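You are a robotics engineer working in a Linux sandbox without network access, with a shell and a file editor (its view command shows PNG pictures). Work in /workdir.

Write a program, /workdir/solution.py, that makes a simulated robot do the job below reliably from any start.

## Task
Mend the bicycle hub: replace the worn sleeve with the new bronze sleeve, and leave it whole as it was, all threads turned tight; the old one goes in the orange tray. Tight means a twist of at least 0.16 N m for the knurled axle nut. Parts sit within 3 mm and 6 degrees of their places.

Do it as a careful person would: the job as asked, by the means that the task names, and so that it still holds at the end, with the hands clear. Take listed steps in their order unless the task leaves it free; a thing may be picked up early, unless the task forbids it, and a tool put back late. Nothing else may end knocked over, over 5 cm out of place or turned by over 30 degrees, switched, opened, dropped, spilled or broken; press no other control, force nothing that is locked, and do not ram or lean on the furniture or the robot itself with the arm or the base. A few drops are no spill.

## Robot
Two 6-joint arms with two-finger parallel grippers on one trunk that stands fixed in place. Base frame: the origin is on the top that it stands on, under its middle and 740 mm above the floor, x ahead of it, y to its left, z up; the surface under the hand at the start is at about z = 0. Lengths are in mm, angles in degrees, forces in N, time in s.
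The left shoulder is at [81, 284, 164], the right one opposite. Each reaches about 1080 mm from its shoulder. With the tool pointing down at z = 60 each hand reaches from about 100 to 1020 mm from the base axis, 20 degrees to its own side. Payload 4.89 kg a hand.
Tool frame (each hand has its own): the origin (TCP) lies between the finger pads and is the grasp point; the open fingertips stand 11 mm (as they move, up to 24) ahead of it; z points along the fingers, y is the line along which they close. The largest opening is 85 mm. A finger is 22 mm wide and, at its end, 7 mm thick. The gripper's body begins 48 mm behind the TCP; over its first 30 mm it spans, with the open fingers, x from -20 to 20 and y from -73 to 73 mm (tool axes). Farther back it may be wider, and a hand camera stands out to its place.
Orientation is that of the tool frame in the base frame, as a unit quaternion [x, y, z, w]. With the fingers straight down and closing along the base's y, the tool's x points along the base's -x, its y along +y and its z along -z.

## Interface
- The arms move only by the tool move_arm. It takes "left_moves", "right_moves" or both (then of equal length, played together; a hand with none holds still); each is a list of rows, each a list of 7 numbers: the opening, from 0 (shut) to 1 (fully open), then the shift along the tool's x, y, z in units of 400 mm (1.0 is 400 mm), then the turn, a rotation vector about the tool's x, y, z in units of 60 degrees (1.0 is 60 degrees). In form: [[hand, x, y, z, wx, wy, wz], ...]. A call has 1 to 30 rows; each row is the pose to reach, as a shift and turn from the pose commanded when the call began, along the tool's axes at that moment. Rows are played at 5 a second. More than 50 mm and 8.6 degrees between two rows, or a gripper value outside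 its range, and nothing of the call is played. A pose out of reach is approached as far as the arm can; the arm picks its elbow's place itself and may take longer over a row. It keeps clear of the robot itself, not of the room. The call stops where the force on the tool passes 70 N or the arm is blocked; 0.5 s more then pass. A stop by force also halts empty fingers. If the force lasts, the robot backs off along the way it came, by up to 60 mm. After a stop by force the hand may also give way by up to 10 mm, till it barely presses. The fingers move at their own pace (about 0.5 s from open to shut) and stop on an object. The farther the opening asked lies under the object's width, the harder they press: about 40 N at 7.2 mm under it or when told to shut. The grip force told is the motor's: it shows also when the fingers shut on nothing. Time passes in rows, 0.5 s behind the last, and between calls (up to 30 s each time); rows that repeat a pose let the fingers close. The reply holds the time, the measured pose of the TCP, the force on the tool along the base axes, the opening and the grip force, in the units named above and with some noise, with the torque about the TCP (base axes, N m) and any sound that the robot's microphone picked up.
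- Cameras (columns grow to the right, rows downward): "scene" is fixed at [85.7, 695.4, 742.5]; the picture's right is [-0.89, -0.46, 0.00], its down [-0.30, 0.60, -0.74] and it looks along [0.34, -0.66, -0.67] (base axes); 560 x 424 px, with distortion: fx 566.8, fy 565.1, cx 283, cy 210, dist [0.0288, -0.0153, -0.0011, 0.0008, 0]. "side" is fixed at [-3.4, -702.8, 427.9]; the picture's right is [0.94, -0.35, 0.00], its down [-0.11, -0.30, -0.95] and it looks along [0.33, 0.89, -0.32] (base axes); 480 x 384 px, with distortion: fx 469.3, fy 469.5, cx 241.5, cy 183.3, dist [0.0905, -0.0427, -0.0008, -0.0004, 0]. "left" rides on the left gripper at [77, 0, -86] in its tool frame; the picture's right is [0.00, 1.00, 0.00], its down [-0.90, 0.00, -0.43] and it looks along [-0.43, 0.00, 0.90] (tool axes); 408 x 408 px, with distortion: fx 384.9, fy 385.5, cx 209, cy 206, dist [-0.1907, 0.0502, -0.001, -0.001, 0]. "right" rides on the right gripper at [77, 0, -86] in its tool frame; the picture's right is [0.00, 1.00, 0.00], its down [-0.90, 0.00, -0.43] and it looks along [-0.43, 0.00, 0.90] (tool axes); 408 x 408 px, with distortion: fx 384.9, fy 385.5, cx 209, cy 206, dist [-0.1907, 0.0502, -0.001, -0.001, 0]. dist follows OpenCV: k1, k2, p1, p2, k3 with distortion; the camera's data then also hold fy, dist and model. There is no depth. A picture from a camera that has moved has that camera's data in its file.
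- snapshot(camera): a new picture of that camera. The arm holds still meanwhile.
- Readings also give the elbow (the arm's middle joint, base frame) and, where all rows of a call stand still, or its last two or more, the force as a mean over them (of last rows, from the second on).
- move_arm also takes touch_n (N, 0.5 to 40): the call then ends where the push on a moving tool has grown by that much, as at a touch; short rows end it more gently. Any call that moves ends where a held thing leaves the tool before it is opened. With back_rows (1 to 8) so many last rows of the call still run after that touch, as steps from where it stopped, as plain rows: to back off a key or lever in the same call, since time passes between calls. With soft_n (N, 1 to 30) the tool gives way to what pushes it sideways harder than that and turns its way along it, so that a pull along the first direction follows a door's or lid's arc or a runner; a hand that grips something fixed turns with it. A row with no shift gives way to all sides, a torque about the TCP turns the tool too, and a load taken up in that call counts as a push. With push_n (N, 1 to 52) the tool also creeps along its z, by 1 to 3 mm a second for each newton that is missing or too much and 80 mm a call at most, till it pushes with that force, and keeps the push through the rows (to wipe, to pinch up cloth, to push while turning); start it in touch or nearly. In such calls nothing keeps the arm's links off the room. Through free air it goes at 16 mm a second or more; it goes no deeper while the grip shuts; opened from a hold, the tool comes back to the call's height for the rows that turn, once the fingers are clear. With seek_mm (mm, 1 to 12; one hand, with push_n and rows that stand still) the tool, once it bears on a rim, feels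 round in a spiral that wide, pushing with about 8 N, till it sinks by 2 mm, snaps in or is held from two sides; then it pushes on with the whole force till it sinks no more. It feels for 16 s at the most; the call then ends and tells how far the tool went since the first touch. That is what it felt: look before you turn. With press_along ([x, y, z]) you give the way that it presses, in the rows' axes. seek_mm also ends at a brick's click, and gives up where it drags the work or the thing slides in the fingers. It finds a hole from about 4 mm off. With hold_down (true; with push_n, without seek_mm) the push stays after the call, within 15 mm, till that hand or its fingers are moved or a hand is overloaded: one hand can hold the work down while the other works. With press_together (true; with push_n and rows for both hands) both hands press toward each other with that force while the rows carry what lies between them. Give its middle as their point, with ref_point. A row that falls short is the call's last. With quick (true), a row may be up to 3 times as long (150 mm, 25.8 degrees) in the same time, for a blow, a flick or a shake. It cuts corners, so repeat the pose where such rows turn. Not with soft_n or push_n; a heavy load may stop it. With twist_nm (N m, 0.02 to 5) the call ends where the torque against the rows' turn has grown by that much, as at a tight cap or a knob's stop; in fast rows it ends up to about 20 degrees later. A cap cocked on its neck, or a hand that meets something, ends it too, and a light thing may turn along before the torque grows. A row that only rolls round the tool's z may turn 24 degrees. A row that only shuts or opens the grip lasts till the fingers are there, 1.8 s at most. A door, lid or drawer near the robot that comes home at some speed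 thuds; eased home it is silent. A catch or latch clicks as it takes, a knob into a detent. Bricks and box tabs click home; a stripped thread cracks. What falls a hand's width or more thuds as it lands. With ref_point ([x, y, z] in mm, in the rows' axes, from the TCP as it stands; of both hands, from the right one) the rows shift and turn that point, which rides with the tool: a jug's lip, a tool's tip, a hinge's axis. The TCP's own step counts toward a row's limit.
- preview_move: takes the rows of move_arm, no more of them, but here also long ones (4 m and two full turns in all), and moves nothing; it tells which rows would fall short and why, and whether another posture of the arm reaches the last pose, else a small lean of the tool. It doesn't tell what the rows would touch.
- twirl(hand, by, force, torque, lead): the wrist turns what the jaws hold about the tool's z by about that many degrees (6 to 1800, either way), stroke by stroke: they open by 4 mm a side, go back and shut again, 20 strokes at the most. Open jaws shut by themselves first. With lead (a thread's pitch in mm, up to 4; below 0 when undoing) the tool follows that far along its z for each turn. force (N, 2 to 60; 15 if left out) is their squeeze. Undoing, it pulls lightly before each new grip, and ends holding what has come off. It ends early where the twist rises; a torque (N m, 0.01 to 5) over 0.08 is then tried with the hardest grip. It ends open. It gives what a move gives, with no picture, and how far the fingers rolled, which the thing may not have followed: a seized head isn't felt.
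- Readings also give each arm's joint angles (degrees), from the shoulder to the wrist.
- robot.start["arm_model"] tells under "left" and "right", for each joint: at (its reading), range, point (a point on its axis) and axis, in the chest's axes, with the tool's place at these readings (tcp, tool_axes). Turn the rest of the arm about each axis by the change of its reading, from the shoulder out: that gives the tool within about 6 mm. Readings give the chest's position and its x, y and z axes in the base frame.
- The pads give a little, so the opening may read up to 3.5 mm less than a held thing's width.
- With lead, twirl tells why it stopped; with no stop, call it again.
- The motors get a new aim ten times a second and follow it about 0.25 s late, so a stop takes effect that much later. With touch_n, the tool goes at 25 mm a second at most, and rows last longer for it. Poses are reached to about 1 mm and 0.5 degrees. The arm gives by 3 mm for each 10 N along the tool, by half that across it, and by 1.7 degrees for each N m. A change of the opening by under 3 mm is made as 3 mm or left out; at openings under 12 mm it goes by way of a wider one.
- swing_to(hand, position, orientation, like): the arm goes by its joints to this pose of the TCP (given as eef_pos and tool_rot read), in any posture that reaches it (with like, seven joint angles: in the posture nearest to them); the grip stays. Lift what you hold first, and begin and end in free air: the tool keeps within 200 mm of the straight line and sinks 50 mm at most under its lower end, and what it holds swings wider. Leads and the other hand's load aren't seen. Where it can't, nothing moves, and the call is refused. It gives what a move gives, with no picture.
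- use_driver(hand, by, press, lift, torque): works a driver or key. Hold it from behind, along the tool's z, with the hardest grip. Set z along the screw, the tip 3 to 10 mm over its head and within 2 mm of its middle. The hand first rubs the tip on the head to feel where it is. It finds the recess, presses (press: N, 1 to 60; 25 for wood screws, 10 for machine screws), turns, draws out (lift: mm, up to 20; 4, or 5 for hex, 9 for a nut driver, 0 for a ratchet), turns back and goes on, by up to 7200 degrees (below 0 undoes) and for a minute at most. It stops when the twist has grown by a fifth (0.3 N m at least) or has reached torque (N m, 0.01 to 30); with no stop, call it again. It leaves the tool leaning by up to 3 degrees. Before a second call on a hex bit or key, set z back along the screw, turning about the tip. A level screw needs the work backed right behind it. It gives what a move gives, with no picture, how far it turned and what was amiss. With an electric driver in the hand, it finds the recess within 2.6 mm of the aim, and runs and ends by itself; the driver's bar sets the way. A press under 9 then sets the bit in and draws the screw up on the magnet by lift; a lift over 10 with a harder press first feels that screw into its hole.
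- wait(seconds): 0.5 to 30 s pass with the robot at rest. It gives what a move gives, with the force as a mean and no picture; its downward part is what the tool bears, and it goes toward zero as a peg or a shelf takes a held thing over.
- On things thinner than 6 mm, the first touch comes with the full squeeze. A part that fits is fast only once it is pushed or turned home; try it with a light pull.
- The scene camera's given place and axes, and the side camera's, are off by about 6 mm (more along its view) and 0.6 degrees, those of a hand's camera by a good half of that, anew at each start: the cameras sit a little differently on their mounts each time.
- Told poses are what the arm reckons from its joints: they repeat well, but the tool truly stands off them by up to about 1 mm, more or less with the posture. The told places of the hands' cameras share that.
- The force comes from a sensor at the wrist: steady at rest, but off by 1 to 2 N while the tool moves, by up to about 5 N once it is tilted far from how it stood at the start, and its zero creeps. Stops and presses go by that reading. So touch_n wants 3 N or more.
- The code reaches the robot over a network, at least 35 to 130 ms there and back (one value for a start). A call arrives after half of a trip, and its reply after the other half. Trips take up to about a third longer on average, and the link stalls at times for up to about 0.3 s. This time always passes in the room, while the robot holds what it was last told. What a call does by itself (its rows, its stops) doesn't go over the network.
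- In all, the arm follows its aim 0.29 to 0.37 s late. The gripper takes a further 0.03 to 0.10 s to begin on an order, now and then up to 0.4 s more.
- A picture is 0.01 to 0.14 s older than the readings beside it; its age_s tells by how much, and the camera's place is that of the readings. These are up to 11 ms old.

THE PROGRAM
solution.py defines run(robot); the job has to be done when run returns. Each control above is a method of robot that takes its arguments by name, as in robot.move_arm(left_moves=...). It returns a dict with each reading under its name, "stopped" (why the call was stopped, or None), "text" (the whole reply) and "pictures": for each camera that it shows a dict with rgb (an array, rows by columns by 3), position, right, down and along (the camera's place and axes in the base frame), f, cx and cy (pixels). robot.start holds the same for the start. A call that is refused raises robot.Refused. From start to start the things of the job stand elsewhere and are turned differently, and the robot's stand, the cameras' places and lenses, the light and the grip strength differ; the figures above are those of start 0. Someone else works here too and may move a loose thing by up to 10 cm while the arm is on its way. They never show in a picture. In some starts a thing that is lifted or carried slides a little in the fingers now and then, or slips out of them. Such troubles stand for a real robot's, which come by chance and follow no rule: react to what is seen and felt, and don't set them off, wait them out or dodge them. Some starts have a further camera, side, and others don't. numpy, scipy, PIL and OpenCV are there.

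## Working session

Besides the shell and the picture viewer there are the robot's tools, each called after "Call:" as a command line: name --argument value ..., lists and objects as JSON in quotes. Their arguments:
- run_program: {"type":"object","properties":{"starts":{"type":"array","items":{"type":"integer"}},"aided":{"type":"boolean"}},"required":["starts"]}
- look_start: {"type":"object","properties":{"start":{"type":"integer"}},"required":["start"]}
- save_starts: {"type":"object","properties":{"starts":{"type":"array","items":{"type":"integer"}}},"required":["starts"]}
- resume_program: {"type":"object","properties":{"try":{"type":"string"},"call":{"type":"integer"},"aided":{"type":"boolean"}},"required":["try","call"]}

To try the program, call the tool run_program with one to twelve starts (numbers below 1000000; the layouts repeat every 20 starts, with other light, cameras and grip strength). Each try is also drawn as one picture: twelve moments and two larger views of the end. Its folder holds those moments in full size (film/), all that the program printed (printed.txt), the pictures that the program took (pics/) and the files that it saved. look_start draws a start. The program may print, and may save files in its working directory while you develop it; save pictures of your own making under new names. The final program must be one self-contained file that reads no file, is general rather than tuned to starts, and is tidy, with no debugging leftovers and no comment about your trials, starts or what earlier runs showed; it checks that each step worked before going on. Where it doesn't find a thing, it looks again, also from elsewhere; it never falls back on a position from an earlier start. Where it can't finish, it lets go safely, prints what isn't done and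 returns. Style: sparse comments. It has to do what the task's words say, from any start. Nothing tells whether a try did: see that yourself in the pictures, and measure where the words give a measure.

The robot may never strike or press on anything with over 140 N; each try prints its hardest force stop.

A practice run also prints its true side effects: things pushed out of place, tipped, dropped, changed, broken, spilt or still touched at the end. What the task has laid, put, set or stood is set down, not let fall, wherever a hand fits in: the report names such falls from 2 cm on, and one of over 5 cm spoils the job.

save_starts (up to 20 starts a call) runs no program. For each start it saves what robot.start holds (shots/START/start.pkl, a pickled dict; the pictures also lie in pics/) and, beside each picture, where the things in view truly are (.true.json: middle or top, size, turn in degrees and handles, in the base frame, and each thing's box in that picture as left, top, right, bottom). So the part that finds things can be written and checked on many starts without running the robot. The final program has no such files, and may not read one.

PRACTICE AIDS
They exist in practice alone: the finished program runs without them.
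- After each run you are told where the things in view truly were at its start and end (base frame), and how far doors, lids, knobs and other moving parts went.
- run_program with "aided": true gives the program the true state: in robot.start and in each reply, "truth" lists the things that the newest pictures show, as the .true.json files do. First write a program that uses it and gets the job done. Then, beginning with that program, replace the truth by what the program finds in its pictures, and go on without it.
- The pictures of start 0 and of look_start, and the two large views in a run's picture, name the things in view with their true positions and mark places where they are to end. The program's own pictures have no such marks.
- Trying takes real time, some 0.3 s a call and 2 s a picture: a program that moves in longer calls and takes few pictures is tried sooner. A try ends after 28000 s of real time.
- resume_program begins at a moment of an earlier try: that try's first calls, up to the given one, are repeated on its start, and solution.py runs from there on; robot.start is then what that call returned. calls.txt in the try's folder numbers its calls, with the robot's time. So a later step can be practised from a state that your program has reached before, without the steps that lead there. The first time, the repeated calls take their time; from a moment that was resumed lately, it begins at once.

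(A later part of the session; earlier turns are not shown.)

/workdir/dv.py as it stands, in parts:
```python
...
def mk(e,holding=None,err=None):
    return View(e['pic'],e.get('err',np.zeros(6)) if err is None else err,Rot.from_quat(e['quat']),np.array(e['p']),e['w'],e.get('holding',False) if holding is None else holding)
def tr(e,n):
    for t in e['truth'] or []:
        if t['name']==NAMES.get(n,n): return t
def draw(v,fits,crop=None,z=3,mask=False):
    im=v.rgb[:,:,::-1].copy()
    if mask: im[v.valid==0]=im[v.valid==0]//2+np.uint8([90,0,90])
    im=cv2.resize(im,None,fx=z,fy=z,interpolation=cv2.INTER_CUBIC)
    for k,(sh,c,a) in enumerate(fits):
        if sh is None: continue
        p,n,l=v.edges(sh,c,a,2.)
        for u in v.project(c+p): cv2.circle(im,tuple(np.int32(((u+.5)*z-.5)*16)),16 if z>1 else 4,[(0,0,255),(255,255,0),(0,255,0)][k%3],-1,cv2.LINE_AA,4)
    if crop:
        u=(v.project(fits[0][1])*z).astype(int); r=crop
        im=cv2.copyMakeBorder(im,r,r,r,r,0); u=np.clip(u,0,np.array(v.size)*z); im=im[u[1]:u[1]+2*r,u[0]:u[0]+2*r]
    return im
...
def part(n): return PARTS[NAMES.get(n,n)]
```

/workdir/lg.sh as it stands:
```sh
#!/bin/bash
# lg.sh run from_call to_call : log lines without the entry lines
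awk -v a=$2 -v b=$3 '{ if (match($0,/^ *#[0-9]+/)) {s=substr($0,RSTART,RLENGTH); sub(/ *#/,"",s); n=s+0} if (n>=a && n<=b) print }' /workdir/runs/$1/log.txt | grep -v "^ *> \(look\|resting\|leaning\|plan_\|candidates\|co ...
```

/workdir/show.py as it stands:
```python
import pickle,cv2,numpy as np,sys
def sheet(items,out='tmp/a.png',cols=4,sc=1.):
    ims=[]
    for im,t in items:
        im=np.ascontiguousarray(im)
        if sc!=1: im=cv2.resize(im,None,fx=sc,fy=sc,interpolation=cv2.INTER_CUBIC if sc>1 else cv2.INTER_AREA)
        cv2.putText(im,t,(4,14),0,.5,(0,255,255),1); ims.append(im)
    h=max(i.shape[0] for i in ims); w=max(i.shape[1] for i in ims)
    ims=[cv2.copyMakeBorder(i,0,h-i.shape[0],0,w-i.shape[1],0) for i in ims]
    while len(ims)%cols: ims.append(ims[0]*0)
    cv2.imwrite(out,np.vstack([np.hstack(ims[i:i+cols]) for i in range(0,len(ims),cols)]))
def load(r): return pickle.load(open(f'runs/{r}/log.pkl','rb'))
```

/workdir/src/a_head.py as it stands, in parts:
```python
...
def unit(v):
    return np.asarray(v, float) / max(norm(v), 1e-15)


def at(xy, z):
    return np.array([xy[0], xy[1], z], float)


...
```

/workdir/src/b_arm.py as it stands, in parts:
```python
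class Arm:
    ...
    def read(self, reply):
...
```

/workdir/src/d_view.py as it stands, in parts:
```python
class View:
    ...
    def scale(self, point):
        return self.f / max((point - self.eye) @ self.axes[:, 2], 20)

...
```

```bash
cd /workdir; for s in 11 13; do echo "=== $s"; ./lg.sh 015_start$s 0 9999 | grep -v "preview short\|< resting\|< leaning" | awk '/was stopped on its way; trying/{c++} {a[NR]=$0} c==1&&!d{d=NR} END{for(i=d-26;i<=d+8;i++)print a[i]}' | cut -c1-190; done
```

```text
=== 11
 #249 PIC 43
 truth hub shell [142.0, 142.0, 34.0] tilt 0 [0.0, 68.0]
 #251 t513 l n12 p[122.6 135.8 265.9] R(5 [ 1. -18. 0.]) q6 69 w84.8 F[-0.7 -0.9 0.1] T0.04
 #252 PIC 44
 truth hub shell [142.0, 142.0, 34.0] tilt 0 [0.0, 68.0]
 #254 t518 l n20 p[320.2 161.7 266.1] R(-127 [-5. 10. 0.]) q6 -109 w84.8 F[-0.3 0.2 0.1] T0.02
 #255 t520 l n5 p[369.8 189.9 266.2] R(-160 [-6. 17. 0.]) q6 -151 w84.8 F[0. 0.5 0. ] T0.02
 #256 PIC 45
 truth hub shell [142.0, 142.0, 34.0] tilt 0 [0.0, 68.0]
 #258 t553 l n10 p[369.4 190.5 449. ] R(-160 [-6. 17. 0.]) q6 -151 w84.8 F[ 0.6 0.7 -0.6] T0.0
 #259 t558 l n20 p[102.8 165.2 448.9] R(-8 [-0. 25. 0.]) q6 23 w84.8 F[1.6 0.2 0.5] T0.01
 #260 t559 l n1 p[ 92.4 170.4 448.7] R(0 [ 0. 25. -0.]) q6 31 w84.8 F[1.5 0.1 0.2] T-0.02
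 #261 PIC 46
 truth hub shell [142.0, 142.0, 34.0] tilt 0 [0.0, 68.0]
 < candidates = [S(164 q0.22 [-95.7 -18.2 34.1] Z), S(113 q0.17 [142.1 141.8 34.1] [0.0, 0.0, -1.0])] cpu 7.3
 > inspect [<hub shell None Z>, S(164 q0.22 [-95.7 -18.2 34.1] Z)]
 #272 t571 l n13 p[-42. 67.8 449.2] R(-45 [-11. 3. 0.]) q6 37 w84.8 F[ 0.5 0.4 -0.7] T0.0
 #273 t572 l n4 p[-42. 67.8 449.1] R(-45 [-11. 3. 0.]) q6 37 w84.8 F[ 0.5 0.2 -0.8] T-0.01
 #274 t573 l n4 p[-42. 67.8 449.1] R(-45 [-11. 3. 0.]) q6 37 w84.8 F[ 0.6 0.5 -0.9] T0.0
 ! look Blocked('the hand was stopped on its way')
 ! inspect Blocked('the hand was stopped on its way')
 ! locate Blocked('the hand was stopped on its way')
 ! pick Blocked('the hand was stopped on its way')
 ! fetch Blocked('the hand was stopped on its way')
 ! bring_over_axle Blocked('the hand was stopped on its way')
! slide_on Blocked('the hand was stopped on its way')
the hand was stopped on its way; trying again
> back_off []
 #275 t574 l n1 p[-42. 67.8 449.1] R(-45 [-11. 3. 0.]) q6 37 w84.8 F[ 0.6 0.5 -0.8] T0.0
 #276 t576 l n5 p[-41.8 67.9 499.9] R(-45 [-11. 3. 0.]) q6 37 w84.8 F[ 0. 0.3 -0.7] T0.0
< back_off = None cpu 0.0
> slide_on [<hub shell None Z>]
 > locate [<hub shell None Z>]
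 #278 t578 l n9 p[161. 138.4 500.7] R(0 [-0. 26. 0.]) q6 29 w84.8 F[0.7 0.3 0.3] T0.02
 #279 t581 l n10 p[161.1 138.5 319.7] R(-0 [-0. 26. 0.]) q6 29 w84.8 F[0.9 0.8 0.7] T0.04
=== 13
 > inspect [<hub shell None Z>, S(96 q0.12 [ 283.8 -546.7 27.9] [1.0, -0.05, 0.0])]
 < inspect = False cpu 0.2 ['<hub shell None Z>']
 #271 t539 l n14 p[ 245.1 -114. 449.1] R-20 q6 37 w85.1 F[-0.1 -0.7 -0.9] T0.01
 #272 t543 l n12 p[ 91.1 170.5 449.7] R(0 [ 0. 25. -0.]) q6 31 w85.1 F[-0.4 -1.3 0.2] T-0.08
 #273 PIC 41
 truth hub shell [378.0, -277.0, 28.0] tilt 90 [-10.0, 67.0]
 < candidates = [S(162 q0.21 [-94. -16.1 34.1] [0.0, 0.0, -1.0]), S(106 q0.15 [152.3 48. 81.2] Z)] cpu 9.2
 > inspect [<hub shell None Z>, S(162 q0.21 [-94. -16.1 34.1] [0.0, 0.0, -1.0])]
 #289 t558 l n13 p[-118.6 51. 448.9] R(-70 [-17. -6. 0.]) q6 31 w85.1 F[-0.4 -0.8 -0.9] T0.06
 #290 t561 l n12 p[-118.6 50.4 210. ] R(-70 [-17. -6. 0.]) q6 31 w85.1 F[-0.7 -0.1 -0.3] T0.07
 #291 t564 l n6 {'touch_n': 10} p[-118.3 50.9 155.5] R(-70 [-17. -6. 0.]) q6 31 w85.1 F[-0.9 -0.8 -0.8] T0.08
 #292 PIC 42
 truth hub shell [378.0, -277.0, 28.0] tilt 90 [-10.0, 67.0]
 #304 t568 l n6 p[-152.1 24.9 155. ] R(-35 [-10. -15. 0.]) q6 75 w85.1 F[-0.4 -0.3 -0.8] T0.04
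 #305 PIC 43
 truth hub shell [378.0, -277.0, 28.0] tilt 90 [-10.0, 67.0]
 < inspect = False cpu 13.2 ['<hub shell None Z>']
 > inspect [<hub shell None Z>, S(106 q0.15 [152.3 48. 81.2] Z)]
 < inspect = False cpu 0.4 ['<hub shell None Z>']
 #501 t612 l n6 p[-151.9 25.6 265.9] R(-35 [-10. -15. 0.]) q6 74 w85.1 F[-0.6 -0.4 -1.4] T0.04
 #502 t613 l n9 p[-90.2 40.1 265.9] R(-36 [-11. -14. 0.]) q6 65 w85.1 F[-0.8 -0.8 -1.2] T0.09
 #503 t614 l n7 p[-90.4 40. 265.9] R(-36 [-11. -14. 0.]) q6 65 w85.1 F[-0.8 -0.6 -1.2] T0.07
 #504 t615 l n7 p[-90.4 40.1 265.9] R(-36 [-11. -14. 0.]) q6 65 w85.1 F[-0.8 -0.7 -1.3] T0.08
 ! look Blocked('the hand was stopped on its way')
 ! locate Blocked('the hand was stopped on its way')
! take_off Blocked('the hand was stopped on its way')
the hand was stopped on its way; trying again
> back_off []
 #505 t616 l n1 p[-90.4 40. 265.9] R(-36 [-11. -14. 0.]) q6 65 w85.1 F[-1.1 -0.6 -1.5] T0.08
 #506 t617 l n6 p[-90.1 39.9 268. ] R(-36 [-11. -14. 0.]) q6 65 w85.1 F[-1.3 -0.4 -0.7] T0.06
< back_off = None cpu 0.0
> take_off [<hub shell None Z>]
 > locate [<hub shell None Z>]
 #650 t638 l n8 p[-90.3 39.9 268.6] R(-36 [-11. -14. 0.]) q6 65 w85.1 F[-0.9 -0.4 -1.1] T0.05
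 #651 t639 l n8 p[-90.3 40. 268.5] R(-36 [-11. -14. 0.]) q6 65 w85.1 F[-0.8 -0.4 -1.1] T0.05
```

```bash
cd /workdir && for s in 14 15 3; do echo "=== $s"; ./lg.sh 015_start$s 0 9999 | awk '/^DROP/{p=1} p' | grep "truth\|< inspect\|> inspect\|plan_\|short\|confirm" | uniq | cut -c1-170 | head -14; done; for s in 17 2; do echo "=== $s"; ./lg.sh 015_start$s 0 9999 | awk '/^DROP/{n=NR} {a[NR]=$0} END{for(i=n;i<=NR;i++)print a[i]}' | grep "truth\|< inspect\|plan_\|confirm" | uniq | cut -c1-170 | head -34; done
```

```text
=== 14
 truth sprocket [289.0, 191.0, 10.0] tilt 180 [0.0, 20.0]
 > inspect [<sprocket None Z>, S(42 q0.11 [378.4 153.1 10. ] Z)]
 truth sprocket [289.0, 191.0, 10.0] tilt 180 [0.0, 20.0]
 < inspect = False cpu 4.3 ['<sprocket None Z>']
 truth sprocket [289.0, 191.0, 10.0] tilt 180 [0.0, 20.0]
 > inspect [<sprocket None Z>, S(83 q0.20 [374.5 -38.1 10. ] [0.0, 0.0, -1.0])]
 truth sprocket [289.0, 191.0, 10.0] tilt 180 [0.0, 20.0]
 < inspect = False cpu 5.0 ['<sprocket None Z>']
 > inspect [<sprocket None Z>, S(63 q0.16 [379.2 152.9 10. ] Z)]
 #132 preview short
 #133 preview short
 truth sprocket [289.0, 191.0, 10.0] tilt 180 [0.0, 20.0]
 < inspect = False cpu 4.4 ['<sprocket None Z>']
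 truth sprocket [289.0, 191.0, 10.0] tilt 180 [0.0, 20.0]
=== 15
 truth bearing [337.0, -144.0, 16.0] tilt 90 [-5.0, 37.0]
 > inspect [<bearing None Z>, S(131 q0.47 [292.4 186.7 25.5] [1.0, 0.05, 0.0])]
 < inspect = True cpu 4.5 ['<bearing [289.3 164.1 25.5] [1.0, 0.0, 0.0]>']
 ! plan_grip GiveUp('the bearing lies where the hand cannot take it')
=== 3
 truth axle nut [274.0, 99.0, 138.0] tilt 45 [123.0, 153.0]
 > inspect [<axle nut None Z>, S(41 q0.23 [361.1 99.4 13.4] [-0.23, -0.97, 0.0])]
 truth axle nut [274.0, 99.0, 138.0] tilt 45 [123.0, 153.0]
 < inspect = True cpu 4.0 ['<axle nut [342.6 104.8 20.5] [-0.42, -0.02, -0.91]>']
 ! plan_grip GiveUp('the axle nut lies where the hand cannot take it')
=== 17
 truth axle nut [402.0, 246.0, 8.0] tilt 180 [0.0, 15.0]
 < inspect = True cpu 1.7 ['<axle nut [402.9 246.5 7.5] [0.0, 0.0, -1.0]>']
 < plan_grip = [H(axle nut w27.0 off[-0. 0. 18.5] axZ a180), [402.9 246.5 26. ], R-15] cpu 0.4
 truth axle nut [402.0, 246.0, 8.0] tilt 180 [0.0, 15.0]
 < confirm = [403.1 246.4 7.5] cpu 0.4
 < plan_place = [[381.7 90.3 26.3], R-60, 180] cpu 0.2
 truth axle nut [381.0, 91.0, 8.0] tilt 180 [0.0, 15.0]
 < inspect = True cpu 1.5 ['<axle nut [381.8 91. 7.5] [0.0, 0.0, -1.0]>']
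 < plan_grip = [H(axle nut w27.0 off[-0. 0. 18.5] axZ a180), [381.8 91. 26. ], R0] cpu 0.3
 truth axle nut [381.0, 91.0, 8.0] tilt 180 [0.0, 15.0]
 < confirm = [382. 91. 7.5] cpu 0.4
 < plan_place = [[381.5 90.7 26. ], R-60, 180] cpu 0.1
 truth axle nut [381.0, 90.0, 8.0] tilt 180 [0.0, 15.0]
 < inspect = True cpu 1.5 ['<axle nut [381.4 90. 7.5] [0.0, 0.0, -1.0]>']
 < plan_grip = [H(axle nut w27.0 off[-0. 0. 18.5] axZ a180), [381.4 90. 26. ], R-15] cpu 0.3
 truth axle nut [381.0, 90.0, 8.0] tilt 180 [0.0, 15.0]
 < confirm = [381.6 90.2 7.5] cpu 0.3
 < plan_place = [[381.8 90.1 26.3], R-60, 180] cpu 0.1
 truth axle nut [381.0, 90.0, 8.0] tilt 180 [0.0, 15.0]
 < inspect = True cpu 1.4 ['<axle nut [382. 89.7 7.5] [0.0, 0.0, -1.0]>']
 < plan_grip = [H(axle nut w27.0 off[-0. 0. 18.5] axZ a180), [382. 89.7 26. ], R-15] cpu 0.3
 truth axle nut [381.0, 90.0, 8.0] tilt 180 [0.0, 15.0]
 < confirm = [382.1 89.8 7.5] cpu 0.3
 < plan_place = [[381.7 90.2 26. ], R-60, 180] cpu 0.2
 < inspect = True cpu 1.4 ['<axle nut [381.8 90.2 7.5] [0.0, 0.0, -1.0]>']
 < plan_grip = [H(axle nut w27.0 off[-0. 0. 18.5] axZ a180), [381.8 90.2 26. ], R-15] cpu 0.3
 < confirm = [381.9 90.1 7.5] cpu 0.3
 < plan_place = [[381.4 90.8 26.4], R-60, 180] cpu 0.1
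 truth axle nut [381.0, 90.0, 8.0] tilt 180 [0.0, 15.0]
 < inspect = True cpu 1.3 ['<axle nut [381.9 89.4 7.5] [0.0, 0.0, -1.0]>']
 < plan_grip = [H(axle nut w27.0 off[-0. 0. 18.5] axZ a180), [381.9 89.4 26. ], R-15] cpu 0.3
 truth axle nut [381.0, 90.0, 8.0] tilt 180 [0.0, 15.0]
 < confirm = [382. 89.3 7.5] cpu 0.3
 < plan_place = [[381.9 89.9 26. ], R-60, 180] cpu 0.1
=== 2
 truth hub shell [193.0, 5.0, 34.0] tilt 180 [0.0, 68.0]
 < inspect = True cpu 11.8 ['<hub shell [192.9 5.8 36.6] [0.0, 0.01, -1.0]>']
 < plan_grip = [H(hub shell w44.0 off[-4. 0. 10.9] ax[0.819, 0.0, 0.574] a125), [184.5 13.3 39.7], R(-42 [-36. -41. 0.])] cpu 0.2
 truth hub shell [193.0, 5.0, 34.0] tilt 180 [0.0, 68.0]
 < confirm = None cpu 0.5
 truth hub shell [193.0, 5.0, 34.0] tilt 180 [0.0, 68.0]
 < inspect = True cpu 11.6 ['<hub shell [192.9 5.8 36.5] [0.0, 0.02, -1.0]>']
 < plan_grip = [H(hub shell w44.0 off[ 4. 0. 10.9] ax[-0.819, 0.0, 0.574] a-125), [201.6 -1.4 39.4], R(-39 [35. 43. -0.])] cpu 0.2
 truth hub shell [193.0, 5.0, 34.0] tilt 180 [0.0, 68.0]
 < confirm = [194.5 4.6 36.5] cpu 0.5
 < plan_place = [[159.8 119.6 39. ], R(0 [ 0. -35. 0.]), 90] cpu 0.1
 truth hub shell [165.0, 131.0, 27.0] tilt 90 [0.0, 55.0]
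 < inspect = True cpu 11.7 ['<hub shell [160.4 131.8 27.9] [-1.0, -0.03, 0.0]>']
 < plan_grip = [H(hub shell w44.0 off[1.5 0. 9. ] ax[0.906, 0.0, -0.423] a65), [157.9 131.7 36.7], R(2 [ 1. -25. 0.])] cpu 0.2
 truth hub shell [165.0, 131.0, 27.0] tilt 90 [0.0, 55.0]
 < confirm = [160.4 131.8 27.9] cpu 0.4
 < plan_place = [[162.8 110.5 40. ], R(-90 [58. 0. -0.]), 7] cpu 0.1
 truth hub shell [164.0, 116.0, 34.0] tilt 180 [0.0, 68.0]
 < inspect = True cpu 11.9 ['<hub shell [163.5 116.7 36. ] [-0.01, 0.01, -1.0]>']
 < plan_grip = [H(hub shell w44.0 off[ 4. 0. 10.9] ax[-0.819, 0.0, 0.574] a-125), [174.4 119.6 39. ], R(15 [-14. 53. 0.])] cpu 0.2
 truth hub shell [164.0, 116.0, 34.0] tilt 180 [0.0, 68.0]
 < confirm = [165. 116.7 36. ] cpu 0.6
 < plan_place = [[159.8 119.6 39.8], R(0 [ 0. -35. 0.]), 90] cpu 0.1
 truth hub shell [166.0, 124.0, 28.0] tilt 90 [-2.0, 59.0]
 < inspect = True cpu 12.0 ['<hub shell [161.3 124.3 27.9] [-1.0, -0.01, 0.0]>']
 < plan_grip = [H(hub shell w44.0 off[1.5 0. 9. ] ax[0.906, 0.0, -0.423] a65), [158.8 124.3 36.7], R(1 [ 0. -25. 0.])] cpu 0.2
 truth hub shell [166.0, 124.0, 28.0] tilt 90 [-2.0, 59.0]
 < confirm = [164.3 124.2 27.9] cpu 0.4
 < plan_place = [[162.8 110.7 39.5], R(-90 [58. 0. -0.]), 7] cpu 0.1
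 truth hub shell [164.0, 115.0, 34.0] tilt 180 [0.0, 68.0]
 < inspect = True cpu 12.8 ['<hub shell [163.2 115.9 36.3] [0.0, 0.01, -1.0]>']
 < plan_grip = [H(hub shell w44.0 off[-4. 0. 10.9] ax[0.819, 0.0, 0.574] a125), [152. 115.9 39.3], R(0 [ 0. -55. 0.])] cpu 0.2
 truth hub shell [164.0, 115.0, 34.0] tilt 180 [0.0, 68.0]
 < confirm = None cpu 0.7
```

```bash
cd /workdir && cat > tmp/p1.py <<'EOF'
exec(open('dv.py').read())
items=[]
def show(r,n,idx,crop=150,z=2,c=None):
    L=load(r)
    for i in idx:
        e=L[i]; v=mk(e); t=tr(e,n); cc=np.array(c if c is not None else t['centre'],float)
        zz=min(3,crop/ (50*v.scale(cc)))
        items.append((draw(v,[(None,cc,Z)],crop,zz),f'{r[4:]} {i} {n[-6:]}'))
def tagged(r,word): return [i for i,e in enumerate(load(r)) if word in e['tag']]
show('015_start15','bearing',tagged('015_start15','inspect')[-2:],c=[289,164,25])
show('015_start3','axle nut',tagged('015_start3','inspect')[-2:],c=[342,105,20])
show('015_start3','axle nut',tagged('015_start3','locate')[:4])
show('015_start14','sprocket',tagged('015_start14','inspect')[-2:])
show('015_start14','sprocket',tagged('015_start14','locate')[:1])
show('015_start11','hub shell',[46])
I=tagged('015_start2','inspect'); show('015_start2','hub shell',I[-6:-2])
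sheet(items,cols=4)
EOF
rm -f tmp/a.png; OMP_NUM_THREADS=1 python tmp/p1.py;  ./lg.sh 015_start14 0 9999 | grep -v "preview short" | tail -22 | cut -c1-250 | head -14
```

```text
 #163 t255 l n8 {'touch_n': 10} p[ -96.3 -104.4 133.6] R(-80 [40. 7. -0.]) q6 7 w85.3 F[ 0.9 0.2 -0.8] T0.05
 #164 PIC 23
 truth sprocket [289.0, 191.0, 10.0] tilt 180 [0.0, 20.0]
 #182 t257 l n1 p[ -96.3 -104.1 145.8] R(-80 [39. 7. -0.]) q6 7 w85.3 F[ 0.4 -0.1 -1.1] T-0.01
 #183 t259 l n4 p[-108. -72.6 145.8] R(-90 [26. -0. 0.]) q6 3 w85.3 F[ 0.4 -0.6 -1.4] T0.0
 #184 PIC 24
 truth sprocket [289.0, 191.0, 10.0] tilt 180 [0.0, 20.0]
 < resting_poses = [] cpu 1.0
 < leaning_poses = [S(102 q0.25 [-87.9 -22.1 28. ] [-0.74, -0.43, -0.52])] cpu 4.3
 < resting_poses = [] cpu 0.4
 < resting_poses = [] cpu 0.3
 < inspect = True cpu 6.6 ['<sprocket [-87.9 -22.1 28. ] [-0.74, -0.43, -0.52]>']
 < locate = None cpu 23.5 ['<sprocket [-87.9 -22.1 28. ] [-0.74, -0.43, -0.52]>']
 > pick [<sprocket [-87.9 -22.1 28. ] [-0.74, -0.43, -0.52]>]Traceback (most recent call last):
  File "/workdir/tmp/p1.py", line 10, in <module>
    show('015_start15','bearing',tagged('015_start15','inspect')[-2:],c=[289,164,25])
    ~~~~^^^^^^^^^^^^^^^^^^^^^^^^^^^^^^^^^^^^^^^^^^^^^^^^^^^^^^^^^^^^^^^^^^^^^^^^^^^^^
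  File "/workdir/tmp/p1.py", line 8, in show
    items.append((draw(v,[(None,cc,Z)],crop,zz),f'{r[4:]} {i} {n[-6:]}'))
                  ~~~~^^^^^^^^^^^^^^^^^^^^^^^^^
  File "<string>", line 22, in draw
TypeError: slice indices must be integers or None or have an __index__ method
```

View /workdir/tmp/a.png

```text
The path /workdir/tmp/a.png does not exist. Please provide a valid path.
```

```bash
cd /workdir && sed -i 's/u=np.clip(u,0,np.array(v.size)\*z);/u=np.clip(u,0,np.array(v.size)*z).astype(int);/' dv.py && rm -f tmp/a.png; OMP_NUM_THREADS=1 python tmp/p1.py
```

```text
(no output)
```

View /workdir/tmp/a.png

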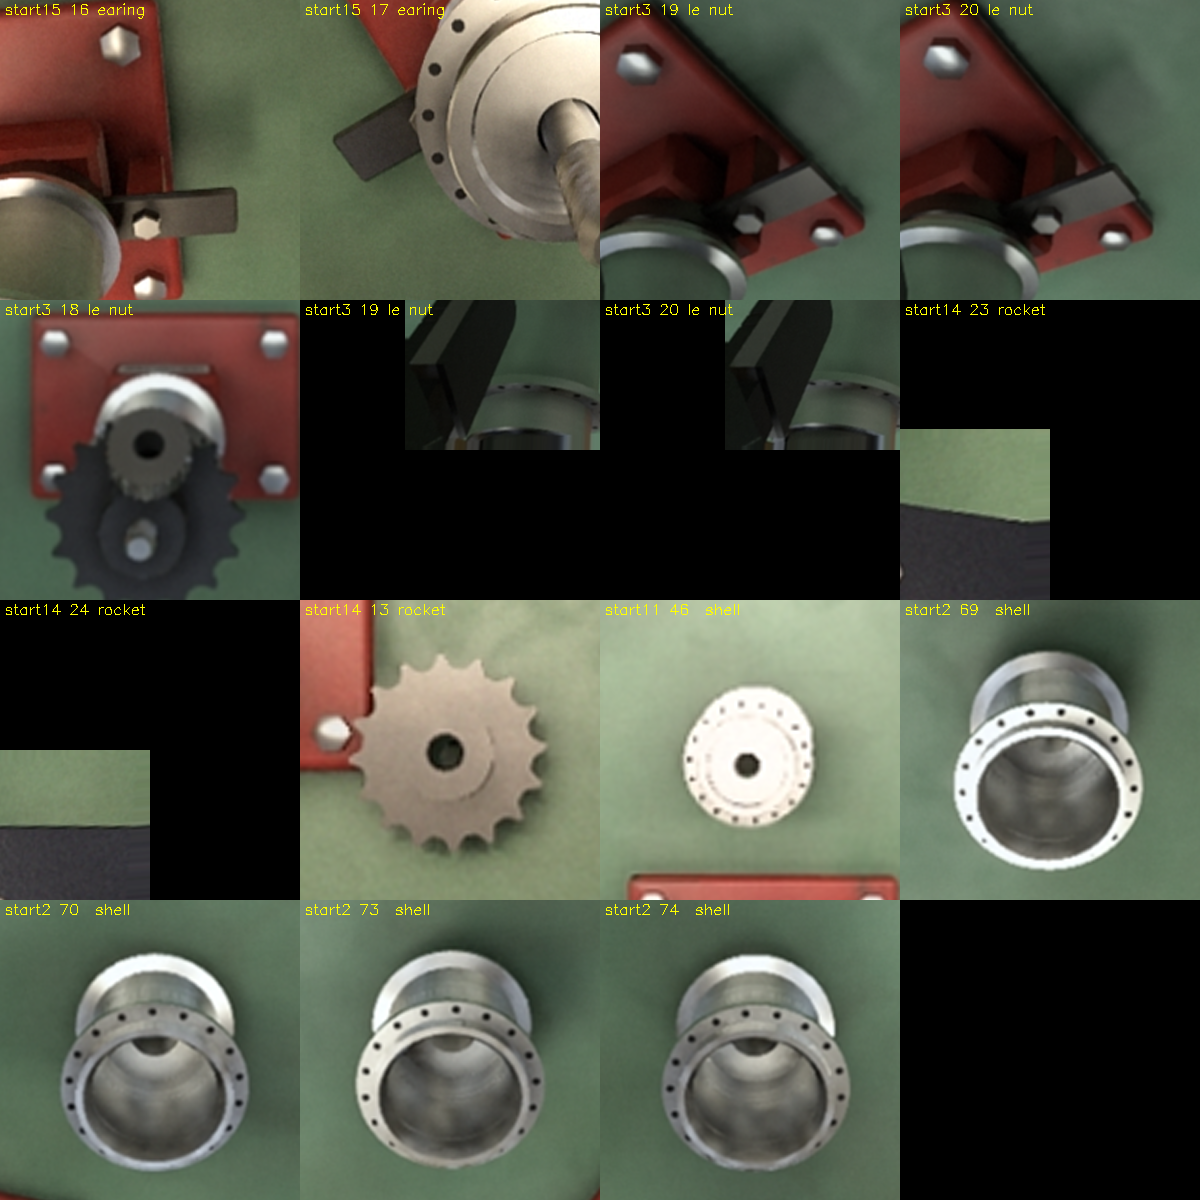

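```bash
cd /workdir && cat > tmp/p2.py <<'EOF'
exec(open('dv.py').read())
items=[]
L=load('015_start2'); B=pickle.load(open('runs/015_start2/bench.pkl','rb')); off=at(B['hub']-[300,47,0],0)
sh=part('hub shell').shape
for i,e in enumerate(L):
    t=tr(e,'hub shell')
    if t and ('inspect' in e['tag'] or 'confirm' in e['tag']): print(i,e['tag'][-8:],t['centre'],t['tilt'],t['yaw'],end=' | ')
for i,a in ((69,-Z),(70,-Z)):
    e=L[i]; v=mk(e); c=np.array(tr(e,'hub shell')['centre'])+off
    items.append(( draw(v,[(sh,c,a)],270,3.2),str(i)))
I=[i for i,e in enumerate(L) if 'inspect' in e['tag'] and tr(e,'hub shell') and tr(e,'hub shell')['tilt']==90]
for i in I[-2:]:
    e=L[i]; v=mk(e); c=np.array(tr(e,'hub shell')['centre'])+off
    items.append(( draw(v,[(sh,c,unit([1,0.01,0]))],270,3.2),str(i)))
sheet(items,cols=2)
EOF
rm -f tmp/a.png; OMP_NUM_THREADS=1 python tmp/p2.py
```

```text
9 /confirm [300.0, 47.0, 76.0] 0 -90.0 | 11 /confirm [300.0, 47.0, 76.0] 0 -90.0 | 13 /confirm [300.0, 47.0, 76.0] 0 -90.0 | 15 /confirm [300.0, 47.0, 76.0] 0 -90.0 | 18 /confirm [163.0, 120.0, 34.0] 0 -90.0 | 22 /confirm [163.0, 120.0, 34.0] 0 -90.0 | 28 ect/look [163.0, 120.0, 34.0] 0 -90.0 | 29 ect/look [163.0, 120.0, 34.0] 0 -90.0 | 30 /confirm [163.0, 120.0, 34.0] 0 -90.0 | 38 /confirm [163.0, 120.0, 34.0] 0 -90.0 | 41 ect/look [193.0, 5.0, 34.0] 180 120.0 | 42 ect/look [193.0, 5.0, 34.0] 180 120.0 | 43 /confirm [193.0, 5.0, 34.0] 180 120.0 | 45 ect/look [193.0, 5.0, 34.0] 180 120.0 | 46 ect/look [193.0, 5.0, 34.0] 180 120.0 | 47 /confirm [193.0, 5.0, 34.0] 180 120.0 | 49 ect/look [165.0, 131.0, 27.0] 90 -178.0 | 50 ect/look [165.0, 131.0, 27.0] 90 -178.0 | 51 /confirm [165.0, 131.0, 27.0] 90 -178.0 | 53 ect/look [164.0, 116.0, 34.0] 180 91.0 | 54 ect/look [164.0, 116.0, 34.0] 180 91.0 |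 55 /confirm [164.0, 116.0, 34.0] 180 91.0 | 57 ect/look [166.0, 124.0, 28.0] 90 90.0 | 58 ect/look [166.0, 124.0, 28.0] 90 90.0 | 59 /confirm [166.0, 124.0, 28.0] 90 90.0 | 61 ect/look [164.0, 115.0, 34.0] 180 -3.0 | 62 ect/look [164.0, 115.0, 34.0] 180 -3.0 | 63 /confirm [164.0, 115.0, 34.0] 180 -3.0 | 65 ect/look [164.0, 115.0, 34.0] 180 -3.0 | 66 ect/look [164.0, 115.0, 34.0] 180 -3.0 | 67 /confirm [164.0, 115.0, 34.0] 180 -3.0 | 69 ect/look [164.0, 115.0, 34.0] 180 -3.0 | 70 ect/look [164.0, 115.0, 34.0] 180 -3.0 | 71 /confirm [164.0, 115.0, 34.0] 180 -3.0 | 73 ect/look [164.0, 115.0, 34.0] 180 -3.0 | 74 ect/look [164.0, 115.0, 34.0] 180 -3.0 | 75 /confirm [164.0, 115.0, 34.0] 180 -3.0 | 77 ect/look [164.0, 115.0, 34.0] 180 -3.0 | 78 ect/look [164.0, 115.0, 34.0] 180 -3.0 | 79 /confirm [164.0, 115.0, 34.0] 180 -3.0 | 
```

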